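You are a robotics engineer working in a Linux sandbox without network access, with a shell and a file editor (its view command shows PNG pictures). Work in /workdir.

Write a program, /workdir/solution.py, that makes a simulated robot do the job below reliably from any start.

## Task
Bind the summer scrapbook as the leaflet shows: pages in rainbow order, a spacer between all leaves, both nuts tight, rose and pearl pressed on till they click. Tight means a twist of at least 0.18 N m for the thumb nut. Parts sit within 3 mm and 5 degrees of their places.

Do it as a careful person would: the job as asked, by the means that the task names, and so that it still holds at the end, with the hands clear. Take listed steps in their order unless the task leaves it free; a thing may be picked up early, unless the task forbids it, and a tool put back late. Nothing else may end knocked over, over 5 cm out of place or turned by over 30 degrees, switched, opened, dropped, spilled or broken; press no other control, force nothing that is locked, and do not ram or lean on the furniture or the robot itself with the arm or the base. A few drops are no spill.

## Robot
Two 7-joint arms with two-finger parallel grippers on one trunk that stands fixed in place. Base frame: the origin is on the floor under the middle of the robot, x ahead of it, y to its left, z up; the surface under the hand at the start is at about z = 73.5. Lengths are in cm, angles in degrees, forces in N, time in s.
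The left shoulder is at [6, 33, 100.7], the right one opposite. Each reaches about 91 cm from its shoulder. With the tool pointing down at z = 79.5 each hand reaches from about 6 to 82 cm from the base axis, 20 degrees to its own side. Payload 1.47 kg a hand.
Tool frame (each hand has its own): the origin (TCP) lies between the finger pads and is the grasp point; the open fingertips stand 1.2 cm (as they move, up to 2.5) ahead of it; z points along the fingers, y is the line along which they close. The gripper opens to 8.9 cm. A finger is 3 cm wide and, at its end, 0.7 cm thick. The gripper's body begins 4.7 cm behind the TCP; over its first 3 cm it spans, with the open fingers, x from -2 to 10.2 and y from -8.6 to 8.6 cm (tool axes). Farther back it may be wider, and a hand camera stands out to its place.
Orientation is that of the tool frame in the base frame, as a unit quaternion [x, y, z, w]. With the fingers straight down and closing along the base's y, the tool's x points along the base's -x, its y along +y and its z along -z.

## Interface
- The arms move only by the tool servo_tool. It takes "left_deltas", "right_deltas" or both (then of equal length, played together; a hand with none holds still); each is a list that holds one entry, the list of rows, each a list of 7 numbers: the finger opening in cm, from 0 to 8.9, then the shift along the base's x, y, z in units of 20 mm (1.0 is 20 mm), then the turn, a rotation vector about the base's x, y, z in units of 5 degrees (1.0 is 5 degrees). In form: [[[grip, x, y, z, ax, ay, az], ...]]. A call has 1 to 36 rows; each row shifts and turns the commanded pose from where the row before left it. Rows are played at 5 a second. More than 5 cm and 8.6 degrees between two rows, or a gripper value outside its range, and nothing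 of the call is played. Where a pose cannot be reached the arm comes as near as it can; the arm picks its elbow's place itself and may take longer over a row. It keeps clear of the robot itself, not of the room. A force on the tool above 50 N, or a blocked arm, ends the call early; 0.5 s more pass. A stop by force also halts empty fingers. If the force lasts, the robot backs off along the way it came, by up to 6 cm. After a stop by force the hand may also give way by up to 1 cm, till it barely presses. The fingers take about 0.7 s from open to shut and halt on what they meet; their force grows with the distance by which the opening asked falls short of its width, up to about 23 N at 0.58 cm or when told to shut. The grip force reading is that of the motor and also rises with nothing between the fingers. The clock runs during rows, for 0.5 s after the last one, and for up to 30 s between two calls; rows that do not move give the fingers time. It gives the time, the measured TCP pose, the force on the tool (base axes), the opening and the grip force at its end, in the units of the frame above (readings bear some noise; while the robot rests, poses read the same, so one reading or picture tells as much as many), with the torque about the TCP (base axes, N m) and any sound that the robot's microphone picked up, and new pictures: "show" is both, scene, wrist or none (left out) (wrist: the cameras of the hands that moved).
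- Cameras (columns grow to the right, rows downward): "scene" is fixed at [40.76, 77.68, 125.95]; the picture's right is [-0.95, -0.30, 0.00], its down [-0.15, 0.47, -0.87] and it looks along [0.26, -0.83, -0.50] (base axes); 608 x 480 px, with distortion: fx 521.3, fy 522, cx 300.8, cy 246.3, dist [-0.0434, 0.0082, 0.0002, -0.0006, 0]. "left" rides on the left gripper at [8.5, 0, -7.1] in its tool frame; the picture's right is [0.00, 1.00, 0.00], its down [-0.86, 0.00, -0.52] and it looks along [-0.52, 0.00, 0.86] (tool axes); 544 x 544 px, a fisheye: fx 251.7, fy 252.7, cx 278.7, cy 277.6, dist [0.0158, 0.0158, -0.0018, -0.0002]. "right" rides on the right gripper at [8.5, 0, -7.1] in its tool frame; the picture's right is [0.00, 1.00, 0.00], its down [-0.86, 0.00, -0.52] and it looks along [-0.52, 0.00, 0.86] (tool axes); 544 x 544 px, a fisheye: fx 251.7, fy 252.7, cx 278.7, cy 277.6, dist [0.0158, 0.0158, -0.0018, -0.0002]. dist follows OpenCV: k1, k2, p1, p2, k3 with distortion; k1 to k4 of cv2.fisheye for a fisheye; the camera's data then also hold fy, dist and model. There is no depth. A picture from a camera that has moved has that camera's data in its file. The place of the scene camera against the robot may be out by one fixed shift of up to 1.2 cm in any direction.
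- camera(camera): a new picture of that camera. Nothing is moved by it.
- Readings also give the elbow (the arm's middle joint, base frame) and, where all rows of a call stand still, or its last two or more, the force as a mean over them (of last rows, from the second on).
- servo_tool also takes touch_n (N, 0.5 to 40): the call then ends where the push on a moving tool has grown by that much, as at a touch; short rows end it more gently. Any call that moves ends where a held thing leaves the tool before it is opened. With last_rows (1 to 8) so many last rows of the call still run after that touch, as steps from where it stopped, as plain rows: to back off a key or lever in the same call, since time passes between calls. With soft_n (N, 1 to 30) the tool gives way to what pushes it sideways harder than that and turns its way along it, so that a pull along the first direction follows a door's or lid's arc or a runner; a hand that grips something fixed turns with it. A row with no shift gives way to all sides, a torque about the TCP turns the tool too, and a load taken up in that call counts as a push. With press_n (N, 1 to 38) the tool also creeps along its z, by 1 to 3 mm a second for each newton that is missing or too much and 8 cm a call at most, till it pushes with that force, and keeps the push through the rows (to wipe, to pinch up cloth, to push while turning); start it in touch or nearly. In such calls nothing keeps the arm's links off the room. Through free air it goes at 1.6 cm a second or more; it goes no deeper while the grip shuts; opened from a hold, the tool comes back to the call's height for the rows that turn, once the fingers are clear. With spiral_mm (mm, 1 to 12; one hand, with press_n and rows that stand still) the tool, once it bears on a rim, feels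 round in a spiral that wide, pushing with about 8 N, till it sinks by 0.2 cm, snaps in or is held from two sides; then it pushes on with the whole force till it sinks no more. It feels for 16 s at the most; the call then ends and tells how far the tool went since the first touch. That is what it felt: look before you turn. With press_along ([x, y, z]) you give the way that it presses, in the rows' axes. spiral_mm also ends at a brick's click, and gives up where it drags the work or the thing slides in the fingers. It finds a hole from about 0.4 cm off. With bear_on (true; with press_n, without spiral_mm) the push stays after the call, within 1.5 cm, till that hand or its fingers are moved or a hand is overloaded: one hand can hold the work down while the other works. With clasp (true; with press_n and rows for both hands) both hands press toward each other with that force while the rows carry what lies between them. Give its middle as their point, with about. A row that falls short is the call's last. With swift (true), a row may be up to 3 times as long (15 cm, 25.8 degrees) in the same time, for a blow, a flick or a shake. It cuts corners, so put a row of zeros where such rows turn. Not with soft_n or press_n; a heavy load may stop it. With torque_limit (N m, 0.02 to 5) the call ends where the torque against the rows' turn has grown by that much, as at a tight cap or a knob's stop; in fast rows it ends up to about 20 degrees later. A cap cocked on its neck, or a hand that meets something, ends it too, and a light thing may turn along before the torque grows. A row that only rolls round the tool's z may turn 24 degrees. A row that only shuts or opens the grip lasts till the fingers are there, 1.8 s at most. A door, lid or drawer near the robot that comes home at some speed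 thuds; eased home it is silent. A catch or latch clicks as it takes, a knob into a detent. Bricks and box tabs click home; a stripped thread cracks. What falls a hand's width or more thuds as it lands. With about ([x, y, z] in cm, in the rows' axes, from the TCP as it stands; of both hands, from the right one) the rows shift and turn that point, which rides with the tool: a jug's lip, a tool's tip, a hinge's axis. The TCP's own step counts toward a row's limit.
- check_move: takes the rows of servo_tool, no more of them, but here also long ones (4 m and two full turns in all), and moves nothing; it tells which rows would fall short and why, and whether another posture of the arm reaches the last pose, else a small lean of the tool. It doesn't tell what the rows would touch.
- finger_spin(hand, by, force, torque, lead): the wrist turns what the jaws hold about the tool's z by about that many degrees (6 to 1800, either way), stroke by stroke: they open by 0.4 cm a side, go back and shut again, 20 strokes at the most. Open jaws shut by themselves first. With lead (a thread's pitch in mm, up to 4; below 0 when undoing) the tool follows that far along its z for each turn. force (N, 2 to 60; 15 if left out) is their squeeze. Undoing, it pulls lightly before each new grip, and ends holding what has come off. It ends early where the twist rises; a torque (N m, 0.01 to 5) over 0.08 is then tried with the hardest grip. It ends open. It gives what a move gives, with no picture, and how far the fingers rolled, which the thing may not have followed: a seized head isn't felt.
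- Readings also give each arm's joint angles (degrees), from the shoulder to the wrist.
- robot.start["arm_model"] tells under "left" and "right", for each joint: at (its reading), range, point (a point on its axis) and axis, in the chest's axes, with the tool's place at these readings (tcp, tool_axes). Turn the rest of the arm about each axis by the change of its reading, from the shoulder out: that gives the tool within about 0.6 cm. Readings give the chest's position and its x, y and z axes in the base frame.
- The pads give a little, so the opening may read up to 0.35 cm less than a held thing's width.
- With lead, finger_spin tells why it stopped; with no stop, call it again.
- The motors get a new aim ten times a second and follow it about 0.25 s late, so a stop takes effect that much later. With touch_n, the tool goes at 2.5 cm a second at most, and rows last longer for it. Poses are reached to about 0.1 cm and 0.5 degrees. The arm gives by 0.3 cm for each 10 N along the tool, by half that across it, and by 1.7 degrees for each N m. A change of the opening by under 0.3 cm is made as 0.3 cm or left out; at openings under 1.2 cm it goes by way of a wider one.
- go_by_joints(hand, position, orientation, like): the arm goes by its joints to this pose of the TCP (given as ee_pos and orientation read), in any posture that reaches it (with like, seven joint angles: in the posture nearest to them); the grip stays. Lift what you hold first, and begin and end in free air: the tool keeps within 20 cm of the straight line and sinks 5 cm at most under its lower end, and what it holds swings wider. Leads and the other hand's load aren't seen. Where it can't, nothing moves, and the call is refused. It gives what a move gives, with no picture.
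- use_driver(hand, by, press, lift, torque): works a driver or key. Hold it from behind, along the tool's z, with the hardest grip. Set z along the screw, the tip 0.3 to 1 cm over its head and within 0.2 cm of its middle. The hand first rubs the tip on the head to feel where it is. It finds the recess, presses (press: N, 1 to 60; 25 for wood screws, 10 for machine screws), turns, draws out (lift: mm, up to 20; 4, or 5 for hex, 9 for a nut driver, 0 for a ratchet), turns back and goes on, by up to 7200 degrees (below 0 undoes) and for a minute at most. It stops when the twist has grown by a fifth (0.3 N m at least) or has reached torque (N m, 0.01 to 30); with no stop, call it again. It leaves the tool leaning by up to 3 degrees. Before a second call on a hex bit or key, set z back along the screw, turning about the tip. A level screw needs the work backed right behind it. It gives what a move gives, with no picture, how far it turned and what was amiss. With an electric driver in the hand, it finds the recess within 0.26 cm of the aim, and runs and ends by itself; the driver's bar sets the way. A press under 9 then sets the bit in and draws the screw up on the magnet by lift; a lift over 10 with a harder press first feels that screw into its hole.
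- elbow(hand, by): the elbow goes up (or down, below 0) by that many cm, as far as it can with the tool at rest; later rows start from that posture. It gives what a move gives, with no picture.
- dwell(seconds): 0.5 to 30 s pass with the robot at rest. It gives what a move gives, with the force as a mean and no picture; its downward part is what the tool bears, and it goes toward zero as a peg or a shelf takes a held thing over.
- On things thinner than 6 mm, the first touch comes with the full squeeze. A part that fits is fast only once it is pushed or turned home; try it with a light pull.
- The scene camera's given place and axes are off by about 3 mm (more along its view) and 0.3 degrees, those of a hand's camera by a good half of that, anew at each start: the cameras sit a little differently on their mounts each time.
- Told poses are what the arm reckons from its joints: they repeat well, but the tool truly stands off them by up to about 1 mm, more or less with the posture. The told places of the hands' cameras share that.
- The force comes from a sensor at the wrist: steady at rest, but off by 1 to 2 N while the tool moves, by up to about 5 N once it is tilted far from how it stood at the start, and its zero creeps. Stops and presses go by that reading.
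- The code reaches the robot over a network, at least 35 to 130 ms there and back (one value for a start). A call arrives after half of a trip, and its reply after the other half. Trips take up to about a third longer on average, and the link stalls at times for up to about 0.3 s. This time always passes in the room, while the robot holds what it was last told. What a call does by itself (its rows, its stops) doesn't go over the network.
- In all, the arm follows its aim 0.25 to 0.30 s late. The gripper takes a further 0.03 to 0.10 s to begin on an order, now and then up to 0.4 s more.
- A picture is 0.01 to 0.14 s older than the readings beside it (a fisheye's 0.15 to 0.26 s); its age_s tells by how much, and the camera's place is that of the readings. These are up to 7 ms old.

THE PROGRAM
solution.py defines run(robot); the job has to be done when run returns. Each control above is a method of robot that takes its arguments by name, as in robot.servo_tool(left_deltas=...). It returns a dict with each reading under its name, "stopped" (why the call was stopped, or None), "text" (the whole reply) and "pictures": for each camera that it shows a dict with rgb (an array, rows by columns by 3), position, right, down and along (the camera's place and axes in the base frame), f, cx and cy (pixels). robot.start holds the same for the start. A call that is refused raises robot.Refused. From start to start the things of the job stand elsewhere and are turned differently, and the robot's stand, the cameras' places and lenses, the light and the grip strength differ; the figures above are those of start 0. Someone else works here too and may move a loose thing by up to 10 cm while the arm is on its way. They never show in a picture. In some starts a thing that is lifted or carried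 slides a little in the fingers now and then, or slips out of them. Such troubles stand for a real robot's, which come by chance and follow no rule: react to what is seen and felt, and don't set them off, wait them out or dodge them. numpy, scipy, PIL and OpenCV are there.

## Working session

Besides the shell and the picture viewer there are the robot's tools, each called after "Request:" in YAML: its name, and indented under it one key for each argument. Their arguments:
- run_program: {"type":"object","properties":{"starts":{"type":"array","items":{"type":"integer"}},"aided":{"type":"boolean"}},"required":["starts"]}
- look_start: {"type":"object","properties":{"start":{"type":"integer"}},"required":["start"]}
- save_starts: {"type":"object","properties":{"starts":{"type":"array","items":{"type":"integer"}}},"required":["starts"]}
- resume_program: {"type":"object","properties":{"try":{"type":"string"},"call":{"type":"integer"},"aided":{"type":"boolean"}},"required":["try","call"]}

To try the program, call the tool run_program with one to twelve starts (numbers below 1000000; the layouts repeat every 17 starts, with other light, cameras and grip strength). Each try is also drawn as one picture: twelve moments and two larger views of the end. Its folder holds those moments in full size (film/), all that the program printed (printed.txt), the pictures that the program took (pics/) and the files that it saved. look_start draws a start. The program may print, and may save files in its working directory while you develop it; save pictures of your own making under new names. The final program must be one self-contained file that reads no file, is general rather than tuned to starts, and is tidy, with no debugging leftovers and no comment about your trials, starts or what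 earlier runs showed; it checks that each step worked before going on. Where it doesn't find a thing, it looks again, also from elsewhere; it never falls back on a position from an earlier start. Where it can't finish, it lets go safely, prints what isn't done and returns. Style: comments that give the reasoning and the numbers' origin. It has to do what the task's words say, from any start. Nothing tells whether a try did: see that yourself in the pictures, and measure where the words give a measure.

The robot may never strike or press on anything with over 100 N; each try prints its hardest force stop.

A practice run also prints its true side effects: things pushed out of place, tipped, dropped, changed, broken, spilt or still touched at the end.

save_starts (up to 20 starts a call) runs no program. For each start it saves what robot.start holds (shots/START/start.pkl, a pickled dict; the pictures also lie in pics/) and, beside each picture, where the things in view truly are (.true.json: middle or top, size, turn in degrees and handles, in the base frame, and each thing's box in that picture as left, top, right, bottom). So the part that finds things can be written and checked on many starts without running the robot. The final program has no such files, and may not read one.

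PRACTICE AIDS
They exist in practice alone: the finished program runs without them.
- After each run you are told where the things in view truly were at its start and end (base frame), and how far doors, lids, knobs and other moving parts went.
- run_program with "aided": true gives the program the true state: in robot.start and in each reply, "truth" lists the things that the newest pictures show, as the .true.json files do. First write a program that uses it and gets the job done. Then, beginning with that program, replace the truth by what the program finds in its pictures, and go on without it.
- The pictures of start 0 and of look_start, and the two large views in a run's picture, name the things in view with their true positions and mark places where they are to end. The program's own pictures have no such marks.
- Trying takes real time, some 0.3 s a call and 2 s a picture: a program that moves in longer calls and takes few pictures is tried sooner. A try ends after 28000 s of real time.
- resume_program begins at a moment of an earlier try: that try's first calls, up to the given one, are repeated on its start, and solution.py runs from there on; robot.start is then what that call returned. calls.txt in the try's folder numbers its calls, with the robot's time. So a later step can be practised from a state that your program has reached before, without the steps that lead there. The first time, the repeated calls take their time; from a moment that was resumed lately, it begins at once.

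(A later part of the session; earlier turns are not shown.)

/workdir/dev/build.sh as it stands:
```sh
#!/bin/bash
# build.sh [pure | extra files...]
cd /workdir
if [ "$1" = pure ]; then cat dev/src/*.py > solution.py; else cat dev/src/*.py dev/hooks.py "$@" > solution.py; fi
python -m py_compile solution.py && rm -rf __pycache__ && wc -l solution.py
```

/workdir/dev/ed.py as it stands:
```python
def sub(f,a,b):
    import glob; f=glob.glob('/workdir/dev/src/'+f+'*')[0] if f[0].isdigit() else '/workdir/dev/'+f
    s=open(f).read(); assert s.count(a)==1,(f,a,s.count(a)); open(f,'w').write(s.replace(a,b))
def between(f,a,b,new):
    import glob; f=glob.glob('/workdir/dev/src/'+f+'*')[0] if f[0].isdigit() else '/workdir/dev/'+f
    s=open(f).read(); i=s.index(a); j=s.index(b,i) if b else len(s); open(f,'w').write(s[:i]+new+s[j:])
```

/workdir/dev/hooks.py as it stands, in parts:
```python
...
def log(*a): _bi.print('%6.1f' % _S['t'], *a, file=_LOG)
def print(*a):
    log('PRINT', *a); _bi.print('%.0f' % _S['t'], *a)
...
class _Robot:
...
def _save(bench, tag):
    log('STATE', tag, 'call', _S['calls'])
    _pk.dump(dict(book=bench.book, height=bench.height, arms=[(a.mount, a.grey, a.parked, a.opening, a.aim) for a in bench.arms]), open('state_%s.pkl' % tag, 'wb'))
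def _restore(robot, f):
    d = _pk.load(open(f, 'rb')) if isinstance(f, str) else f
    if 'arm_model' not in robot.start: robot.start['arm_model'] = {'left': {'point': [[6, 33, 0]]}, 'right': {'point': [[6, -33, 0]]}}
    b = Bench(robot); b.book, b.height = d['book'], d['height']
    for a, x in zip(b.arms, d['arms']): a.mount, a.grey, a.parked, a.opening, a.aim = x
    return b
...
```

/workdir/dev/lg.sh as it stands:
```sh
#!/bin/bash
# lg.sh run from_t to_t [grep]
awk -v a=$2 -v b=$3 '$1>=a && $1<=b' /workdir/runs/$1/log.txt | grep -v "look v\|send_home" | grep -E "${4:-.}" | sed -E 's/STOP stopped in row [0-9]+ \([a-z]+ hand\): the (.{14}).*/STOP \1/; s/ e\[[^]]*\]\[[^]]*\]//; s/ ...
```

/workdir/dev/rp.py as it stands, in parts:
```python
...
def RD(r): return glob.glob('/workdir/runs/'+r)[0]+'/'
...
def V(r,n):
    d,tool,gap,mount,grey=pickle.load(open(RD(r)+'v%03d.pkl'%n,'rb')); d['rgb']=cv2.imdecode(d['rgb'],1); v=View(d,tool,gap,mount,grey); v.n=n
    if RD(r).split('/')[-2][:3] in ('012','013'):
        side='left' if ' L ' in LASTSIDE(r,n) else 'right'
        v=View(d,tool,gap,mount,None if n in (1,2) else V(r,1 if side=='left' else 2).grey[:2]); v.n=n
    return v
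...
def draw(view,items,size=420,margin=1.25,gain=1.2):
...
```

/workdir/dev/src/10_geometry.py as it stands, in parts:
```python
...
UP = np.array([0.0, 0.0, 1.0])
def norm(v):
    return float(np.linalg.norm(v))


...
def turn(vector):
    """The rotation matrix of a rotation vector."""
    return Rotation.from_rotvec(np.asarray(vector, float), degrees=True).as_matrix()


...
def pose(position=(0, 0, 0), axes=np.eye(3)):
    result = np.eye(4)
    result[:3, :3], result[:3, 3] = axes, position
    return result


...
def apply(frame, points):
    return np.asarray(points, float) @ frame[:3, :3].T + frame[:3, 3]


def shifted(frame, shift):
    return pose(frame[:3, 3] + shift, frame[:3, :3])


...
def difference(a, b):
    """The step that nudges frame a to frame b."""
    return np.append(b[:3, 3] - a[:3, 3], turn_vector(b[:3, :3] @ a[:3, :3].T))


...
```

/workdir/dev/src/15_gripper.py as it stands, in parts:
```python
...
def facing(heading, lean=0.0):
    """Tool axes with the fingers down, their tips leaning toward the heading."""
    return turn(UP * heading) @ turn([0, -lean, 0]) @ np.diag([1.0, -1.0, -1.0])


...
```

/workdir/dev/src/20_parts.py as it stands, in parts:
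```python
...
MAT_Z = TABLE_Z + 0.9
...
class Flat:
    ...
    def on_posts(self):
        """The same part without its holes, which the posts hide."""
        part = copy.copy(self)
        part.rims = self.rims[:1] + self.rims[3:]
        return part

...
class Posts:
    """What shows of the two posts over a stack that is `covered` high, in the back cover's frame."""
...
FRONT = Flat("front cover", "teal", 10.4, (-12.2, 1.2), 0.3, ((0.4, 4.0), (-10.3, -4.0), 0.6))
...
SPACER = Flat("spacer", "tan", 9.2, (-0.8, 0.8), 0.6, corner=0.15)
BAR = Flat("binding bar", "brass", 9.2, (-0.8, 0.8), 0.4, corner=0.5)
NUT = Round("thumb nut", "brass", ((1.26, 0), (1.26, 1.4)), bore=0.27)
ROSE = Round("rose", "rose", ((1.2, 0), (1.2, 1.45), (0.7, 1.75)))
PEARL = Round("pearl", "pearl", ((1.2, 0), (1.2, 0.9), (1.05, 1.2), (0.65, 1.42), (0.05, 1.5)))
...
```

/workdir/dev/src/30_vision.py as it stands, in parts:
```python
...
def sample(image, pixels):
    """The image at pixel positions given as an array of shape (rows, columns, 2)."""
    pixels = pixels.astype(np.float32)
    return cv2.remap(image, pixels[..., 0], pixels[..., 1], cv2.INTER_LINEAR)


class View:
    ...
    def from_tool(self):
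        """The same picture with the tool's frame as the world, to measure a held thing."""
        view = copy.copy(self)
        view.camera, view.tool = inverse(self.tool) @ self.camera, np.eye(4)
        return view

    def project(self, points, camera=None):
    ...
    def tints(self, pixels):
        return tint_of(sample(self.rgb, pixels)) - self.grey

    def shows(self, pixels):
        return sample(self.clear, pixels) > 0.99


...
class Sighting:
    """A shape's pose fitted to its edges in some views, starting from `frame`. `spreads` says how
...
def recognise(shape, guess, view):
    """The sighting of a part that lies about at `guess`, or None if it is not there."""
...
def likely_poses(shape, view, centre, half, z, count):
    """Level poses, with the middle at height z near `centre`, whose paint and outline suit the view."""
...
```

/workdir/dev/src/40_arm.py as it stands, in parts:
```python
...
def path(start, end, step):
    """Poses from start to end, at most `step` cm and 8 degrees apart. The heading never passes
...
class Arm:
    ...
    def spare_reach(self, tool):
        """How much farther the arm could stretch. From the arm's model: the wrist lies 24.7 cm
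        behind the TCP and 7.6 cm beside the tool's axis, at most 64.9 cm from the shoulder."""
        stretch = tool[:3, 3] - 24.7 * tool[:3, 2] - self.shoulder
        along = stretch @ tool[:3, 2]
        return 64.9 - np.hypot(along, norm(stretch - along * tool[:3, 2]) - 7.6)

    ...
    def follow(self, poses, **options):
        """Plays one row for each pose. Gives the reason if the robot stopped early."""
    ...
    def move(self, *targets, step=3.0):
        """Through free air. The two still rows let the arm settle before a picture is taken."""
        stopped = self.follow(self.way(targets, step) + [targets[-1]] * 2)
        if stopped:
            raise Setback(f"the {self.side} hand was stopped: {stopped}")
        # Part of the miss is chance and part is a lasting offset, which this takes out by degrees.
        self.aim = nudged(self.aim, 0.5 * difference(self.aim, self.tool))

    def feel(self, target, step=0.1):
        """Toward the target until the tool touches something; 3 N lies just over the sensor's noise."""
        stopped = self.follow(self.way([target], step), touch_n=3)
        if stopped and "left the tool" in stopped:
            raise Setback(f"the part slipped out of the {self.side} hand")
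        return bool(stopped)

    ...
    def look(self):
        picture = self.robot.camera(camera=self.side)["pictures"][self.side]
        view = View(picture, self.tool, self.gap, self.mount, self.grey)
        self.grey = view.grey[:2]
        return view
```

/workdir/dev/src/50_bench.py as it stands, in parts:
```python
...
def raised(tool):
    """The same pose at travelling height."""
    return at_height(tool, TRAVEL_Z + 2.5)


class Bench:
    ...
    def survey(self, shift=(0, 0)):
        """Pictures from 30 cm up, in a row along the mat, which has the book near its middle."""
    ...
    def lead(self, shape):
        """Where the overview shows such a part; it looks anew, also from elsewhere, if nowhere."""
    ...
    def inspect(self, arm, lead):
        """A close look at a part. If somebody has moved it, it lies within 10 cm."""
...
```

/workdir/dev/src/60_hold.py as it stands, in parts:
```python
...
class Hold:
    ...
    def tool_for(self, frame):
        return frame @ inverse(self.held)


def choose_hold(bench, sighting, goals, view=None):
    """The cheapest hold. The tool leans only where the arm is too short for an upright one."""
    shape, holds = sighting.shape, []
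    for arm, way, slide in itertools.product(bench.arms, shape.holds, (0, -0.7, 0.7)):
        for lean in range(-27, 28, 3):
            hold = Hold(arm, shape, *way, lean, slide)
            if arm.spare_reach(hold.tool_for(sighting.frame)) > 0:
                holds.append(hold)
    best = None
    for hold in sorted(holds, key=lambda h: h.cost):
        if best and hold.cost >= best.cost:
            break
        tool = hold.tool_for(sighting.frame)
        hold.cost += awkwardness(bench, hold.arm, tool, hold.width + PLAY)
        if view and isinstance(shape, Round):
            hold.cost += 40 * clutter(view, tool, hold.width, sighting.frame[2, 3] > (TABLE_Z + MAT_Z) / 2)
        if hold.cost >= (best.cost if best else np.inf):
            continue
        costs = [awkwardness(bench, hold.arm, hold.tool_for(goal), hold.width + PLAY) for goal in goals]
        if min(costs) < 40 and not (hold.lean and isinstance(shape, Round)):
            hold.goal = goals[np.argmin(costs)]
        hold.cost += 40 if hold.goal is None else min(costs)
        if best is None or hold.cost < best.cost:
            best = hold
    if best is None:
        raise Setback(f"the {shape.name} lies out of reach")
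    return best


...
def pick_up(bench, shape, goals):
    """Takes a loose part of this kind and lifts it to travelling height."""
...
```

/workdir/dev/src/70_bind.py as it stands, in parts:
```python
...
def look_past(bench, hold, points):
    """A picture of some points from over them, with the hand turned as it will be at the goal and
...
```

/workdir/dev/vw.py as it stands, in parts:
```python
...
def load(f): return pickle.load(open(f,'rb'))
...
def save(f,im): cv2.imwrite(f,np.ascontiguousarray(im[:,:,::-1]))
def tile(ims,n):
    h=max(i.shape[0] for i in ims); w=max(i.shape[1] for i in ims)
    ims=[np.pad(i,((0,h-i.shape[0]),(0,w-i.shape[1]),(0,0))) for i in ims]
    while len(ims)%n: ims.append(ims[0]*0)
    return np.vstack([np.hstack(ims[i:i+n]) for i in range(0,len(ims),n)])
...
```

```bash
cd /workdir/dev; cat > t10.py <<'EOF'
exec(open('rp.py').read())
import os
ims=[]
for r in sorted(glob.glob('/workdir/runs/01[23]*')):
    r=os.path.basename(r)
    for sh in (NUT,ROSE,PEARL,SPACER,BAR,FRONT):
        out=[]
        for n in range(4):
            v=V(r,n)
            for lev in (0.7,-0.2) if sh in (ROSE,PEARL) else (1.0,):
              for g in likely_poses(sh,v,v.camera[:3,3]-[3,0,0],23,MAT_Z+lev,6):
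                s=recognise(sh,g,v)
                if s:
                    px=v.project(apply(s.frame,sh.face))[:,None]; t=np.median(v.tints(px)[v.shows(px)],0)
                    out.append((s.merit,n,s.middle,t,s.support,s))
        out.sort(key=lambda o:-o[0]); keep=[]
        for o in out:
            if all(norm(o[2]-k[2])>2 for k in keep): keep.append(o)
        if sh is SPACER: print(r,sh.name,len(keep),np.array([o[0] for o in keep]),np.median([o[3] for o in keep],0)); continue
        print(r,sh.name,' | '.join('m%.2f v%d %s t%s s%.2f'%(o[0],o[1],np.round(o[2],1),o[3],o[4]) for o in keep[:3]))
EOF
time python t10.py
```

```text
012_start1 thumb nut m0.73 v0 [76.4 26.5 74.5] t[ 0.25 -0.81  0.28] s0.89 | m0.70 v0 [75.1 33.1 74.6] t[ 0.25 -0.86  0.44] s0.86 | m0.36 v1 [57.3 13.4 75.7] t[ 0.13 -0.65  0.35] s0.67
012_start1 rose m0.89 v2 [ 75.9 -15.9  74.6] t[ 0.5   0.1  -0.05] s1.00
012_start1 pearl m0.46 v2 [ 79.  -23.9  73.6] t[ 0.07 -0.16  0.77] s0.74 | m0.44 v2 [ 86.3 -11.6  73.9] t[ 0.04 -0.07  0.59] s0.83 | m0.44 v2 [84.2 -2.4 74.8] t[ 0.05 -0.07  0.49] s0.71
012_start1 spacer 7 [0.92 0.91 0.9  0.9  0.9  0.9  0.9 ] [ 0.24 -0.3   0.19]
012_start1 binding bar m0.84 v2 [ 67.4 -25.4  75.3] t[ 0.21 -0.84  0.57] s1.00 | m0.46 v0 [49.8 17.8 75.9] t[ 0.12 -0.56  0.56] s0.82 | m0.31 v0 [57.4 17.4 75.8] t[ 0.12 -0.58  0.58] s0.61
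012_start1 front cover m0.85 v3 [ 66.2 -15.   75.5] t[-0.22 -0.05  0.22] s0.97 | m0.58 v2 [66.2  1.4 74.6] t[-0.23 -0.05  0.12] s0.81
012_start10 thumb nut m0.72 v1 [81.5 16.7 74.4] t[ 0.25 -0.79  0.  ] s0.92 | m0.67 v1 [83.4 21.1 74.5] t[ 0.25 -0.73 -0.07] s0.96 | m0.36 v2 [ 69.3 -35.3  75.2] t[ 0.21 -0.66  0.19] s0.64
012_start10 rose m0.79 v3 [ 83.1 -22.5  74.6] t[ 0.53  0.1  -0.18] s0.97
012_start10 pearl m0.42 v2 [ 82.9 -30.7  75.1] t[ 0.05 -0.13  0.85] s0.82 | m0.34 v0 [56.4 24.5 75.1] t[ 0.03 -0.05  0.9 ] s0.73 | m0.25 v3 [ 56. -44.  74.] t[ 0.03 -0.16  0.91] s0.64
012_start10 spacer 8 [0.98 0.98 0.97 0.97 0.97 0.97 0.96 0.3 ] [ 0.25 -0.33  0.25]
012_start10 binding bar m0.81 v2 [ 72.6 -35.5  75.3] t[ 0.23 -0.71  0.07] s1.00 | m0.52 v2 [54.6  6.2 75.5] t[ 0.12 -0.62  0.53] s0.81 | m0.50 v2 [62.3  6.  76. ] t[ 0.13 -0.66  0.49] s0.83
012_start10 front cover m0.78 v3 [ 71.3 -25.   75.4] t[-0.25 -0.06  0.13] s0.97 | m0.56 v2 [71.3 -8.7 74.5] t[-0.24 -0.06  0.12] s0.83
013_start17 thumb nut m0.73 v0 [76.3 21.2 74.4] t[ 0.24 -0.73  0.11] s0.96 | m0.72 v0 [76.2 26.4 74.6] t[ 0.25 -0.81  0.23] s0.90 | m0.30 v1 [56.7  8.4 75.2] t[ 0.11 -0.58  0.39] s0.66
013_start17 rose m0.84 v3 [ 76.  -45.1  73.8] t[0.52 0.12 0.01] s0.99
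013_start17 pearl m0.38 v1 [ 75.5 -10.   73.8] t[ 0.08 -0.16  0.76] s0.67 | m0.34 v2 [ 86.2 -16.5  75.2] t[ 0.06 -0.09  0.71] s0.73 | m0.28 v3 [ 84.9 -25.3  75.1] t[ 0.07 -0.09  0.56] s0.65
013_start17 spacer 7 [0.93 0.93 0.93 0.89 0.88 0.88 0.87] [ 0.24 -0.3   0.21]
013_start17 binding bar m0.85 v2 [ 67.4 -30.5  75.4] t[ 0.23 -0.76  0.14] s1.00 | m0.48 v1 [49.2 11.8 75.3] t[ 0.11 -0.55  0.45] s0.88 | m0.42 v2 [49.4  9.6 75.5] t[ 0.13 -0.61  0.48] s0.77
013_start17 front cover m0.81 v2 [ 71.2 -19.2  75.3] t[-0.25 -0.05  0.19] s0.99 | m0.49 v1 [66.  -3.4 74.9] t[-0.23 -0.05  0.18] s0.81
013_start18 thumb nut m0.81 v1 [76.5 27.2 74.3] t[ 0.23 -0.76 -0.13] s0.95 | m0.73 v0 [75.2 33.3 74.6] t[ 0.22 -0.88  0.54] s0.86 | m0.36 v2 [ 64.  -25.6  75.2] t[ 0.16 -0.79  0.64] s0.63
013_start18 rose m0.79 v2 [ 75.9 -15.9  74.9] t[ 0.52  0.12 -0.05] s0.91
013_start18 pearl m0.52 v1 [84.7 29.2 75. ] t[ 0.04 -0.07  0.43] s0.90 | m0.42 v2 [84.2 -2.4 74.8] t[ 0.05 -0.08  0.46] s0.73 | m0.35 v2 [ 85.9 -11.7  74.9] t[ 0.06 -0.08  0.53] s0.70
013_start18 spacer 7 [0.95 0.95 0.95 0.94 0.93 0.93 0.93] [ 0.25 -0.32  0.17]
013_start18 binding bar m0.87 v2 [ 67.4 -25.4  75.4] t[ 0.22 -0.84  0.49] s1.00 | m0.60 v1 [50.1 17.1 76.2] t[ 0.14 -0.63  0.39] s0.88 | m0.47 v1 [57.6 17.1 76.5] t[ 0.14 -0.64  0.35] s0.78
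013_start18 front cover m0.83 v3 [ 66.2 -14.9  75.5] t[-0.22 -0.05  0.21] s0.93 | m0.59 v2 [66.2  1.4 74.7] t[-0.22 -0.06  0.09] s0.83
013_start22 thumb nut m0.81 v1 [75.7 15.3 74.6] t[ 0.25 -0.85  0.3 ] s1.00 | m0.74 v0 [75.9 20.1 74.6] t[ 0.26 -0.84  0.26] s0.94 | m0.28 v1 [57.1  6.6 75. ] t[ 0.12 -0.62  0.45] s0.72
013_start22 rose m0.87 v3 [ 75.8 -49.9  74.6] t[0.51 0.13 0.05] s0.97
013_start22 pearl m0.54 v3 [ 81.4 -38.6  73.1] t[ 0.06 -0.15  0.61] s0.75 | m0.42 v2 [85.8 -9.7 75. ] t[ 0.05 -0.08  0.51] s0.72
013_start22 spacer 8 [0.95 0.95 0.95 0.94 0.94 0.94 0.93 0.23] [ 0.25 -0.31  0.22]
013_start22 binding bar m0.94 v2 [ 67.7 -35.3  75.4] t[ 0.2  -0.77  0.32] s1.00 | m0.54 v2 [50.2  6.  76.2] t[ 0.12 -0.63  0.47] s0.86 | m0.44 v1 [57.5  6.7 75.9] t[ 0.12 -0.59  0.48] s0.83
013_start22 front cover m0.76 v3 [ 69.8 -26.   75.4] t[-0.26 -0.05  0.06] s1.00 | m0.49 v1 [66.6 -8.5 75. ] t[-0.23 -0.05  0.26] s0.83
013_start23 thumb nut m0.71 v1 [76.2 11.8 74.4] t[ 0.25 -0.89  0.39] s0.92 | m0.58 v1 [76.1  6.9 74.6] t[ 0.25 -0.9   0.42] s0.74 | m0.32 v1 [49.1 -6.  74.9] t[ 0.11 -0.59  0.58] s0.64
013_start23 rose m0.85 v2 [ 73.8 -30.2  74.8] t[ 0.52  0.12 -0.04] s0.97
013_start23 pearl m0.57 v3 [ 68.  -61.7  74.6] t[ 0.07 -0.16  0.66] s0.85 | m0.41 v2 [82.3  5.  75.1] t[ 0.05 -0.08  0.44] s0.68 | m0.24 v2 [83.6 -0.8 73.8] t[ 0.06 -0.08  0.45] s0.71
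013_start23 spacer 7 [0.94 0.94 0.93 0.93 0.91 0.9  0.87] [ 0.25 -0.31  0.23]
013_start23 binding bar m0.54 v2 [49.7 -3.5 75.8] t[ 0.12 -0.59  0.32] s0.86 | m0.53 v3 [ 67.3 -45.3  75.3] t[ 0.07 -0.65  0.68] s1.00 | m0.36 v1 [57.  -4.5 75.7] t[ 0.11 -0.58  0.53] s0.78
013_start23 front cover m0.74 v2 [ 66.1 -35.1  75.2] t[-0.25 -0.04  0.17] s1.00
013_start31 thumb nut m0.72 v0 [76.4 21.8 74.7] t[ 0.26 -0.79  0.19] s0.94 | m0.62 v1 [76.4 17.  74.6] t[ 0.26 -0.84  0.27] s0.79 | m0.29 v2 [57.1  3.1 75.4] t[ 0.12 -0.59  0.43] s0.72
013_start31 rose m0.64 v2 [ 80.1 -33.4  74.1] t[0.48 0.08 0.03] s0.75
013_start31 pearl m0.55 v3 [ 77.4 -27.7  73.5] t[ 0.08 -0.17  0.58] s1.00 | m0.24 v1 [86.3  5.8 74.4] t[ 0.06 -0.08  0.66] s0.65
013_start31 spacer 7 [0.93 0.93 0.91 0.91 0.91 0.9  0.9 ] [ 0.25 -0.31  0.21]
013_start31 binding bar m0.75 v2 [ 67.4 -35.6  75.2] t[ 0.2  -0.65  0.03] s1.00 | m0.55 v1 [49.9  7.3 75.9] t[ 0.12 -0.58  0.48] s0.90 | m0.40 v2 [57.7  5.5 76.4] t[ 0.13 -0.65  0.46] s0.73
013_start31 front cover m0.82 v3 [ 66.3 -25.1  75.3] t[-0.25 -0.05  0.09] s1.00
013_start33 thumb nut m0.80 v0 [81.8 21.5 74.7] t[ 0.24 -0.81 -0.  ] s0.95 | m0.78 v1 [81.7 16.8 74.6] t[ 0.25 -0.84  0.11] s0.92 | m0.37 v2 [54.3  6.3 75.1] t[ 0.13 -0.65  0.48] s0.71
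013_start33 rose m0.89 v3 [ 80.9 -24.2  74.7] t[ 0.51  0.12 -0.16] s1.00
013_start33 pearl m0.71 v3 [ 80.5 -43.9  73.7] t[ 0.06 -0.12  0.82] s0.85 | m0.24 v0 [56.6 24.4 75. ] t[ 0.06 -0.11  0.81] s0.61 | m0.22 v1 [59.1  3.7 74.2] t[ 0.07 -0.07  0.88] s0.61
013_start33 spacer 7 [0.98 0.98 0.97 0.97 0.94 0.94 0.93] [ 0.25 -0.32  0.3 ]
013_start33 binding bar m0.79 v2 [ 72.4 -35.4  75.3] t[ 0.22 -0.72  0.02] s1.00 | m0.58 v2 [54.8  5.7 76.4] t[ 0.13 -0.64  0.51] s0.88 | m0.35 v2 [58.6  2.2 76.1] t[ 0.12 -0.5   0.45] s0.89
013_start33 front cover m0.78 v3 [ 71.1 -25.   75.5] t[-0.25 -0.04  0.15] s1.00 | m0.52 v2 [71.1 -8.6 74.7] t[-0.24 -0.04  0.14] s0.83
real	1m17.647s
user	1m17.182s
sys	0m0.676s
```

```bash
cd /workdir/dev; python - <<'EOF'
from ed import *
between('20','PAINTS = {','def likeness','''PAINTS = {
    "red": (0.78, -0.05, 0.25, 0.085), "orange": (0.43, -0.51, 0.20, 0.075),
    "yellow": (0.12, -0.57, 0.20, 0.075), "green": (-0.35, -0.48, 0.20, 0.075),
    "blue": (-0.24, 0.30, 0.14, 0.06), "violet": (0.20, 0.31, 0.14, 0.06),
    "teal": (-0.23, -0.05, 0.095, 0.05), "tan": (0.24, -0.30, 0.085, 0.06),
    "brass": (0.21, -0.77, 0.22, 0.085), "rose": (0.50, 0.115, 0.15, 0.08),
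    "pearl": (0.07, -0.155, 0.055, 0.04), "white": (0.05, -0.06, 0.055, 0.04),
}


''')
exec(open('rp.py').read())
r='013_start23'; st=pickle.load(open(RD(r)+'state_bar.pkl','rb')); print(st)
print(V(r,1).grey,V(r,2).grey)
v=V(r,91); p=Sighting(Posts(6.1),st['book'],[v],(0.5, 0.5, 0.01, 0.01, 0.01, 0.5),0.3); print(p.support,difference(st['book'],p.frame))
vw.save('/workdir/tmp/a.png',vw.tile([np.asarray(v.lens['rgb']),draw(v,[(Posts(6.1),p.frame)],544,1.5)],2))
EOF
```

```text
{'book': array([[  1.  ,  -0.01,   0.  ,  66.24],
       [  0.01,   1.  ,  -0.  , -13.01],
       [ -0.  ,   0.  ,   1.  ,  74.84],
       [  0.  ,   0.  ,   0.  ,   1.  ]]), 'height': 6.1, 'arms': [(array([[ 1.  ,  0.  ,  0.  ,  0.29],
       [-0.  ,  1.  , -0.  ,  0.04],
       [-0.  ,  0.  ,  1.  , -0.62],
       [ 0.  ,  0.  ,  0.  ,  1.  ]]), array([ 0.05, -0.05], dtype=float32), True, 8.9, array([[ 1.  ,  0.  ,  0.  , 40.02],
       [ 0.  , -1.  , -0.  , 51.96],
       [-0.  ,  0.  , -1.  , 99.5 ],
       [ 0.  ,  0.  ,  0.  ,  1.  ]])), (array([[ 1.  , -0.  ,  0.  , -0.1 ],
       [ 0.  ,  1.  ,  0.  ,  0.03],
       [-0.  , -0.  ,  1.  , -0.43],
       [ 0.  ,  0.  ,  0.  ,  1.  ]]), array([-0.01, -0.  ], dtype=float32), True, 8.9, array([[  1.  ,   0.  ,   0.  ,  40.04],
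       [  0.  ,  -1.  ,   0.  , -52.03],
       [  0.  ,   0.  ,  -1.  ,  99.47],
       [  0.  ,   0.  ,   0.  ,   1.  ]]))]}
[0.01 0.01 4.37] [-0.01 -0.01  4.5 ]
0.8478260869565217 [-0.04 -0.06 -0.   -0.   -0.   -0.13]
```

View /workdir/tmp/a.png

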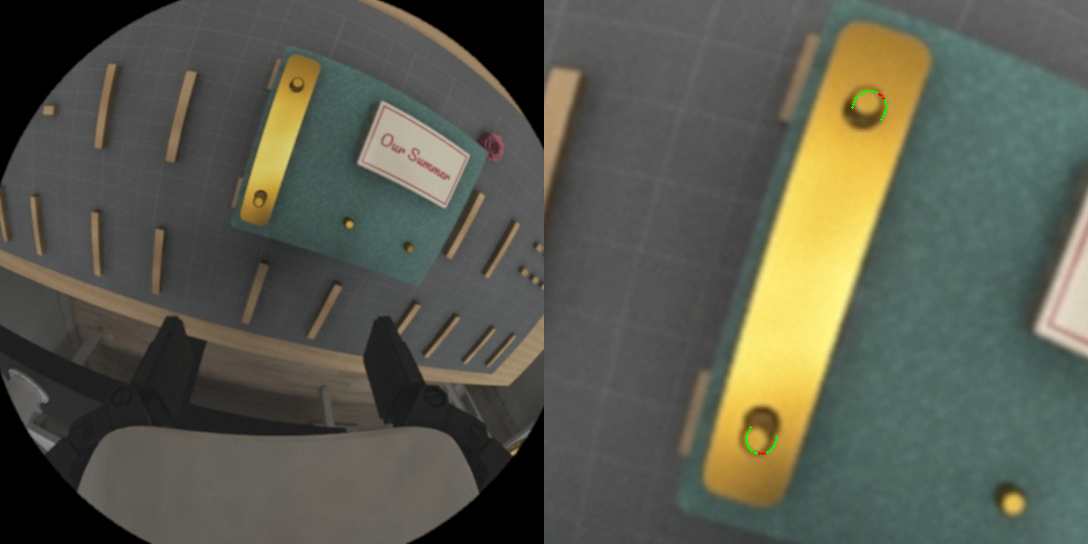

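```bash
cd /workdir/dev; python - <<'EOF'
from ed import *
sub('60',"if min(costs) < 40 and not (hold.lean and isinstance(shape, Round)):","if min(costs) < 40:")
import pickle,numpy as np
st=pickle.load(open('/workdir/runs/013_start23/state_bar.pkl','rb'))
st['arms']=[(a[0],None,*a[2:]) for a in st['arms']]
open('st23.py','w').write('\n_ST=_pk.loads(%r)\n'%pickle.dumps(st))
EOF
cat > x1.py <<'EOF'

def run(robot):
    robot=_Robot(robot); bench=_restore(robot,_ST); L,R=bench.arms
    bench.survey()
    for sh in (PEARL,ROSE):
        s=bench.lead(sh); s,v=bench.inspect(R,s)
        for h,l in ((-60,0),(30,0),(0,-25)):
            t=pose(s.middle+UP*5,facing(h,l))
            if R.spare_reach(t)>0.3:
                R.move(raised(t),t); R.look(); R.move(raised(t))
    seat=bench.book@pose([-3,0,bench.height])
    pick_up(bench,NUT,[seat@pose(axes=turn(UP*a)) for a in range(0,360,15)])
    hold=bench.hold; arm=hold.arm
    view=look_past(bench,hold,apply(bench.book,[[-4,0,6.1],[4,0,6.1]]))
    Sighting(NUT,hold.held,[view.from_tool()],(0.3,0.2,0.3,0.3,3,0.01),0.3)
    bar=Sighting(BAR.on_posts(),shifted(bench.book,6.1*UP),[view],(0.5,0.5,0.01,0.01,0.01,1),0.3)
    tool=hold.tool_for(hold.goal)
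    arm.move(raised(tool),shifted(tool,1.6*UP)); arm.look()
    arm.feel(tool,0.05); arm.look()
    log('nut at',difference(hold.goal,arm.tool@hold.held))
    arm.follow([arm.aim]*3)
    _save(bench,'nut'); _pk.dump((hold.held,hold.goal),open('hold.pkl','wb'))
EOF
./build.sh dev/st23.py dev/x1.py
```

```text
1228 solution.py
```

Request:
resume_program:
  try: "013_start23"
  call: 362

```text
start 23: the program crashed; ended at 721 s after 35 calls; force stops 0; side effects: none; picture: runs/014_start23/film.png
truly, at the start (base frame, cm): spacer strip middle [67.5, 19.1, 75.5], turned -90.0 degrees; scrapbook page middle [53.5, 13.6, 75.7], turned -90.0 degrees; spacer strip middle [67.5, 15.5, 75.5], turned -90.0 degrees; scrapbook page middle [53.5, -35.4, 75.7], turned -90.0 degrees; spacer strip middle [67.5, 11.9, 75.5], turned -90.0 degrees; scrapbook page middle [53.5, -2.4, 75.7], turned -90.0 degrees; spacer strip middle [67.5, 8.3, 75.5], turned -90.0 degrees; scrapbook page middle [53.5, -51.4, 75.7], turned -90.0 degrees; spacer strip middle [67.5, -48.9, 75.5], turned -90.0 degrees; scrapbook page middle [53.0, -18.9, 75.7], turned -90.0 degrees; spacer strip middle [67.5, -52.5, 75.5], turned -90.0 degrees; scrapbook page middle [66.3, -2.4, 75.7], turned -90.0 degrees; spacer strip middle [67.5, -56.1, 75.5], turned -90.0 degrees; scrapbook front cover middle [66.3, -35.0, 75.9], turned -90.0 degrees; binding bar middle [67.5, -45.3, 75.4], turned -90.0 degrees; thumb nut middle [76.5, 11.5, 75.1], turned -90.0 degrees
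truly, at the end (base frame, cm): scrapbook page middle [66.3, -19.0, 75.8], turned -90.0 degrees; scrapbook page middle [66.3, -18.9, 76.6], turned -89.0 degrees; scrapbook page middle [66.3, -19.0, 77.4], turned -90.0 degrees; scrapbook page middle [66.3, -19.0, 78.2], turned -90.0 degrees; scrapbook page middle [66.3, -19.0, 78.9], turned -90.0 degrees; scrapbook page middle [66.3, -18.9, 79.7], turned -90.0 degrees; scrapbook front cover middle [66.2, -18.5, 80.8], turned -90.0 degrees; binding bar middle [66.2, -13.0, 80.7], turned -90.0 degrees; thumb nut middle [76.5, 11.5, 75.1], turned -90.0 degrees; thumb nut middle [76.5, 6.5, 75.1], turned -90.0 degrees; rose stud middle [74.0, -30.1, 75.1], turned -179.0 degrees; pearl stud middle [73.0, -70.3, 74.2], turned 143.0 degrees; scrapbook leaflet middle [94.3, -13.1, 86.8], turned -81.0 degrees; scrapbook back cover middle [66.3, -18.5, 78.2], turned -90.0 degrees; blue shorts middle [64.7, 43.4, 76.7], its own corners (two of the hem, then the upper outer ends) [[60.2, 44.8, 73.6], [61.5, 32.1, 73.6], [72.4, 31.7, 74.1], [74.8, 44.7, 73.8]], the middle of its top edge [67.3, 35.7, 73.6], 19% lying open; project board middle [63.5, -18.5, 74.4], turned -90.0 degrees
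Traceback (most recent call last):
  File "solution.py", line 1218, in run
    pick_up(bench,NUT,[seat@pose(axes=turn(UP*a)) for a in range(0,360,15)])
    ~~~~~~~^^^^^^^^^^^^^^^^^^^^^^^^^^^^^^^^^^^^^^^^^^^^^^^^^^^^^^^^^^^^^^^^^
  File "solution.py", line 948, in pick_up
    raise Setback(f"the {shape.name} has moved")
<run_path>.Setback: the thumb nut has moved
```

```bash
cd /workdir/dev; W=200 ./lg.sh 014_start23 0 9999 | grep -v "survey\|park" | tail -42; python - <<'EOF'
exec(open('rp.py').read())
r='014_start23'; n=len(glob.glob(RD(r)+'v*.pkl')); print(n)
vw.save('/workdir/tmp/a.png',vw.tile([cv2.resize(np.asarray(V(r,i).lens['rgb']),(400,400),interpolation=cv2.INTER_AREA) for i in range(4,n)],4))
EOF
```

```text
 663.1 #1 R move<go_over [61.89 -5.42 97.59] rv[0. -0.] yaw -0.2 F [-0.4, -0.6, 0.5] Tz -0.01 gap 8.89 0.0 
 670.7 #5 L move<go_over [61.96 19.48 97.45] rv[-0.2 -0. ] yaw 0.1 F [0.8, 0.2, 0.2] Tz 0.01 gap 8.89 0.1 
 677.3 #9 R move<go_over [62.03 -31.44 97.56] rv[-0.1 0.1] yaw 0.3 F [-0.4, -0.5, 0.4] Tz -0.02 gap 8.89 0.0 
 679.7 #11 R move<go_over [62.02 -56.54 97.56] rv[-0.1 -0.3] yaw 0.1 F [-0.6, -0.5, 0.5] Tz -0.02 gap 8.89 0.1 
 679.7 spot pearl 3 ['[68.1 -62.3 74. ] 0.59'] 0.1s
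 682.0 #13 R move<go_over [60.5 -58.56 86.78] rv[0.2 0.1] yaw -25.2 F [-0.6, -0.5, 0.5] Tz -0.02 gap 8.89 0.0 
 682.0 fit0 pearl recognise<inspect [4] [68.16 -62.33 72.76] rv[-0. 0.] yaw -0.0 d [0.03 -0.06 -0.48] [0. -0. -0.] sup 1.00 weak 1.00 vis 1.00 paint 0.93 0.12
 684.8 #15 R move<run [68.22 -62.43 78.48] rv[0.1 -0.1] yaw -60.1 F [-0.3, -0.6, 0.6] Tz -0.02 gap 8.89 0.1 
 686.6 #17 R move<run [68.15 -62.35 86.74] rv[0.1 -0.1] yaw -60.1 F [-0.7, -0.6, 0.4] Tz -0.01 gap 8.89 0.1 
 690.9 #18 R move<run [68.13 -62.29 78.49] rv[-0.1 0.1] yaw 30.0 F [-0.7, -0.5, 0.5] Tz -0.02 gap 8.89 0.1 
 692.7 #20 R move<run [68.16 -62.34 86.77] rv[-0.2 -0.1] yaw 30.0 F [-0.4, -0.7, 0.3] Tz -0.02 gap 8.89 0.1 
 692.7 spot rose 2 ['[73.9 -30. 75.3] 0.94'] 0.0s
 695.5 #21 R move<go_over [65.49 -30.45 86.79] rv[0.1 -0.1] yaw 2.4 F [-0.4, -0.8, 0.5] Tz -0.02 gap 8.89 0.1 
 695.5 fit1 rose recognise<inspect [7] [73.95 -30.02 74.54] rv[0. -0.] yaw -0.0 d [0.02 -0.01 0.13] [0. -0. -0.] sup 0.95 weak 0.95 vis 1.00 paint 0.97 0.00
 699.1 #23 R move<run [73.92 -30.08 80.38] rv[-0.2 -0.1] yaw -59.8 F [-0.6, -0.6, 0.3] Tz -0.01 gap 8.89 0.1 
 700.9 #25 R move<run [73.91 -30.02 86.75] rv[-0.2 -0.1] yaw -59.8 F [-0.5, -0.5, 0.6] Tz -0.02 gap 8.89 0.1 
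 704.9 #26 R move<run [73.91 -30.05 80.53] rv[0.2 0.1] yaw 29.8 F [-0.3, -0.5, 2.5] Tz -0.03 gap 8.89 0.2 
 706.8 #28 R move<run [73.92 -30.07 86.71] rv[0.1 0. ] yaw 29.8 F [-0.6, -0.4, 0.6] Tz -0.01 gap 8.89 0.0 
 706.8 spot thumb nut 0 ['[76.5 6.8 74.5] 0.78', '[76.5 11.9 74.4] 0.70'] 0.1s
 706.8 spot thumb nut 1 ['[76.5 11.5 74.8] 0.61', '[76.6 6.3 74.5] 0.76'] 0.1s
 706.8 spot thumb nut 2 ['[69.6 -8.1 75. ] 0.25'] 0.1s
 706.8 hold thumb nut left lean 6 w 2.52 cost 9.7 [-0.68 0.68 2.83] rv[-4.2 -4.2] yaw -45.0 0.2s
 714.6 #31 L move<go_over [68.39 14.36 86.75] rv[0. 0.1] yaw -16.8 F [0.8, 0.3, 0.2] Tz 0.02 gap 8.89 0.1 
 714.6 fit2 thumb nut recognise<inspect [10] [76.46 11.53 74.37] rv[0. 0.] yaw 0.0 d [-0.07 -0.38 0.62] [-0. 0. 0.] sup 1.00 weak 1.00 vis 1.00 paint 0.45 0.00
 714.6 hold thumb nut left lean 6 w 2.52 cost 8.3 [-0.68 0.68 2.83] rv[-4.2 -4.2] yaw -45.0 0.2s
 716.9 #33 L move<go_over [75.84 12.25 86.75] rv[-4.1 -4.4] yaw -45.1 F [0.7, 0.7, 0.6] Tz 0.0 gap 3.6 0.1 
 720.7 #34 L feel<pick_up [75.78 12.25 79.25] rv[-4.5 -4.2] yaw -45.0 F [0.7, 0.4, 0.4] Tz 0.0 gap 3.6 0.0 
 720.7 fit3 thumb nut recognise<pick_up [11] [76.23 11.86 73.92] rv[0. 0.] yaw 0.0 d [-0.24 0.33 -0.44] [0. 0. -0.] sup 0.88 weak 0.85 vis 1.00 paint 0.19 0.00
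12
```

View /workdir/tmp/a.png

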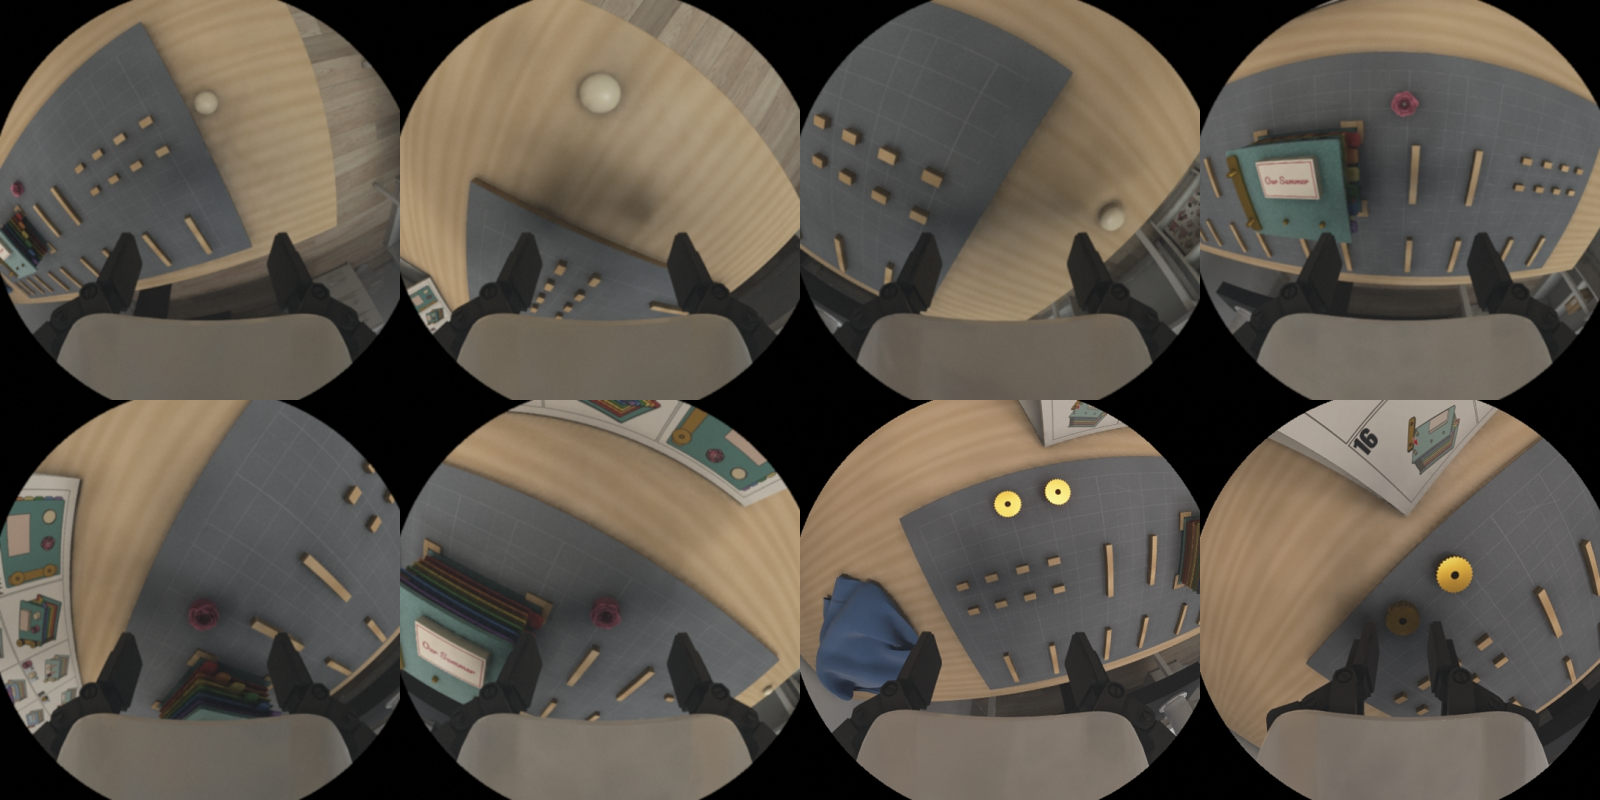

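```bash
cd /workdir/dev; python - <<'EOF'
exec(open('rp.py').read())
r='014_start23'
ims=[]
for n,sh,p,g in ((11,NUT,(76.5,11.5,74.4),2.5),(11,NUT,(76.5,6.5,74.4),1),(10,NUT,(76.5,11.5,74.4),1),(4,PEARL,(68.2,-62.4,73.5),1),(5,PEARL,(73,-70.3,73.5),1),(6,PEARL,(73,-70.3,73.5),1),(7,ROSE,(74,-30.1,74.4),1.5),(8,ROSE,(74,-30.1,74.4),2.5)):
    v=V(r,n); f=pose(p); px=v.project(apply(f,sh.face))[:,None]; print(sh.name,np.percentile(v.tints(px)[:,0],[20,50,80],axis=0).tolist() and np.percentile(v.tints(px)[:,0],[20,50,80],axis=0).ravel(),np.median(sample(v.rgb,px)[:,0],0),v.grey)
    ims.append(draw(v,[(sh,f)],380,1.5,g))
vw.save('/workdir/tmp/a.png',vw.tile(ims,4))
EOF
```

```text
thumb nut [ 0.17 -0.42 -0.65  0.18 -0.4  -0.64  0.19 -0.38 -0.62] [61.45 49.59 32.  ] [0.01 0.01 4.55]
thumb nut [ 0.19 -0.94  0.18  0.23 -0.91  0.32  0.26 -0.82  0.44] [207.15 160.33  61.52] [0.01 0.01 4.55]
thumb nut [ 0.07 -0.73  0.69  0.08 -0.67  0.73  0.1  -0.64  0.75] [247.03 223.66 113.79] [0.01 0.01 4.51]
pearl [ 0.07 -0.18  0.48  0.07 -0.17  0.53  0.08 -0.17  0.57] [158.71 148.02 123.43] [-0.01 -0.01  4.46]
pearl [ 0.05 -0.17  0.59  0.06 -0.16  0.65  0.06 -0.15  0.69] [173.11 164.42 138.08] [-0.01 -0.01  4.44]
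pearl [ 0.06 -0.17  0.53  0.06 -0.16  0.62  0.07 -0.15  0.66] [166.16 156.89 132.  ] [-0.01 -0.01  4.43]
rose [ 0.49  0.1  -0.32  0.52  0.11 -0.15  0.54  0.11 -0.02] [100.69  58.52  65.17] [-0.01 -0.01  4.49]
rose [ 0.26  0.06 -0.79  0.34  0.07 -0.55  0.42  0.09 -0.4 ] [58.03 39.41 42.89] [-0.01 -0.01  4.47]
```

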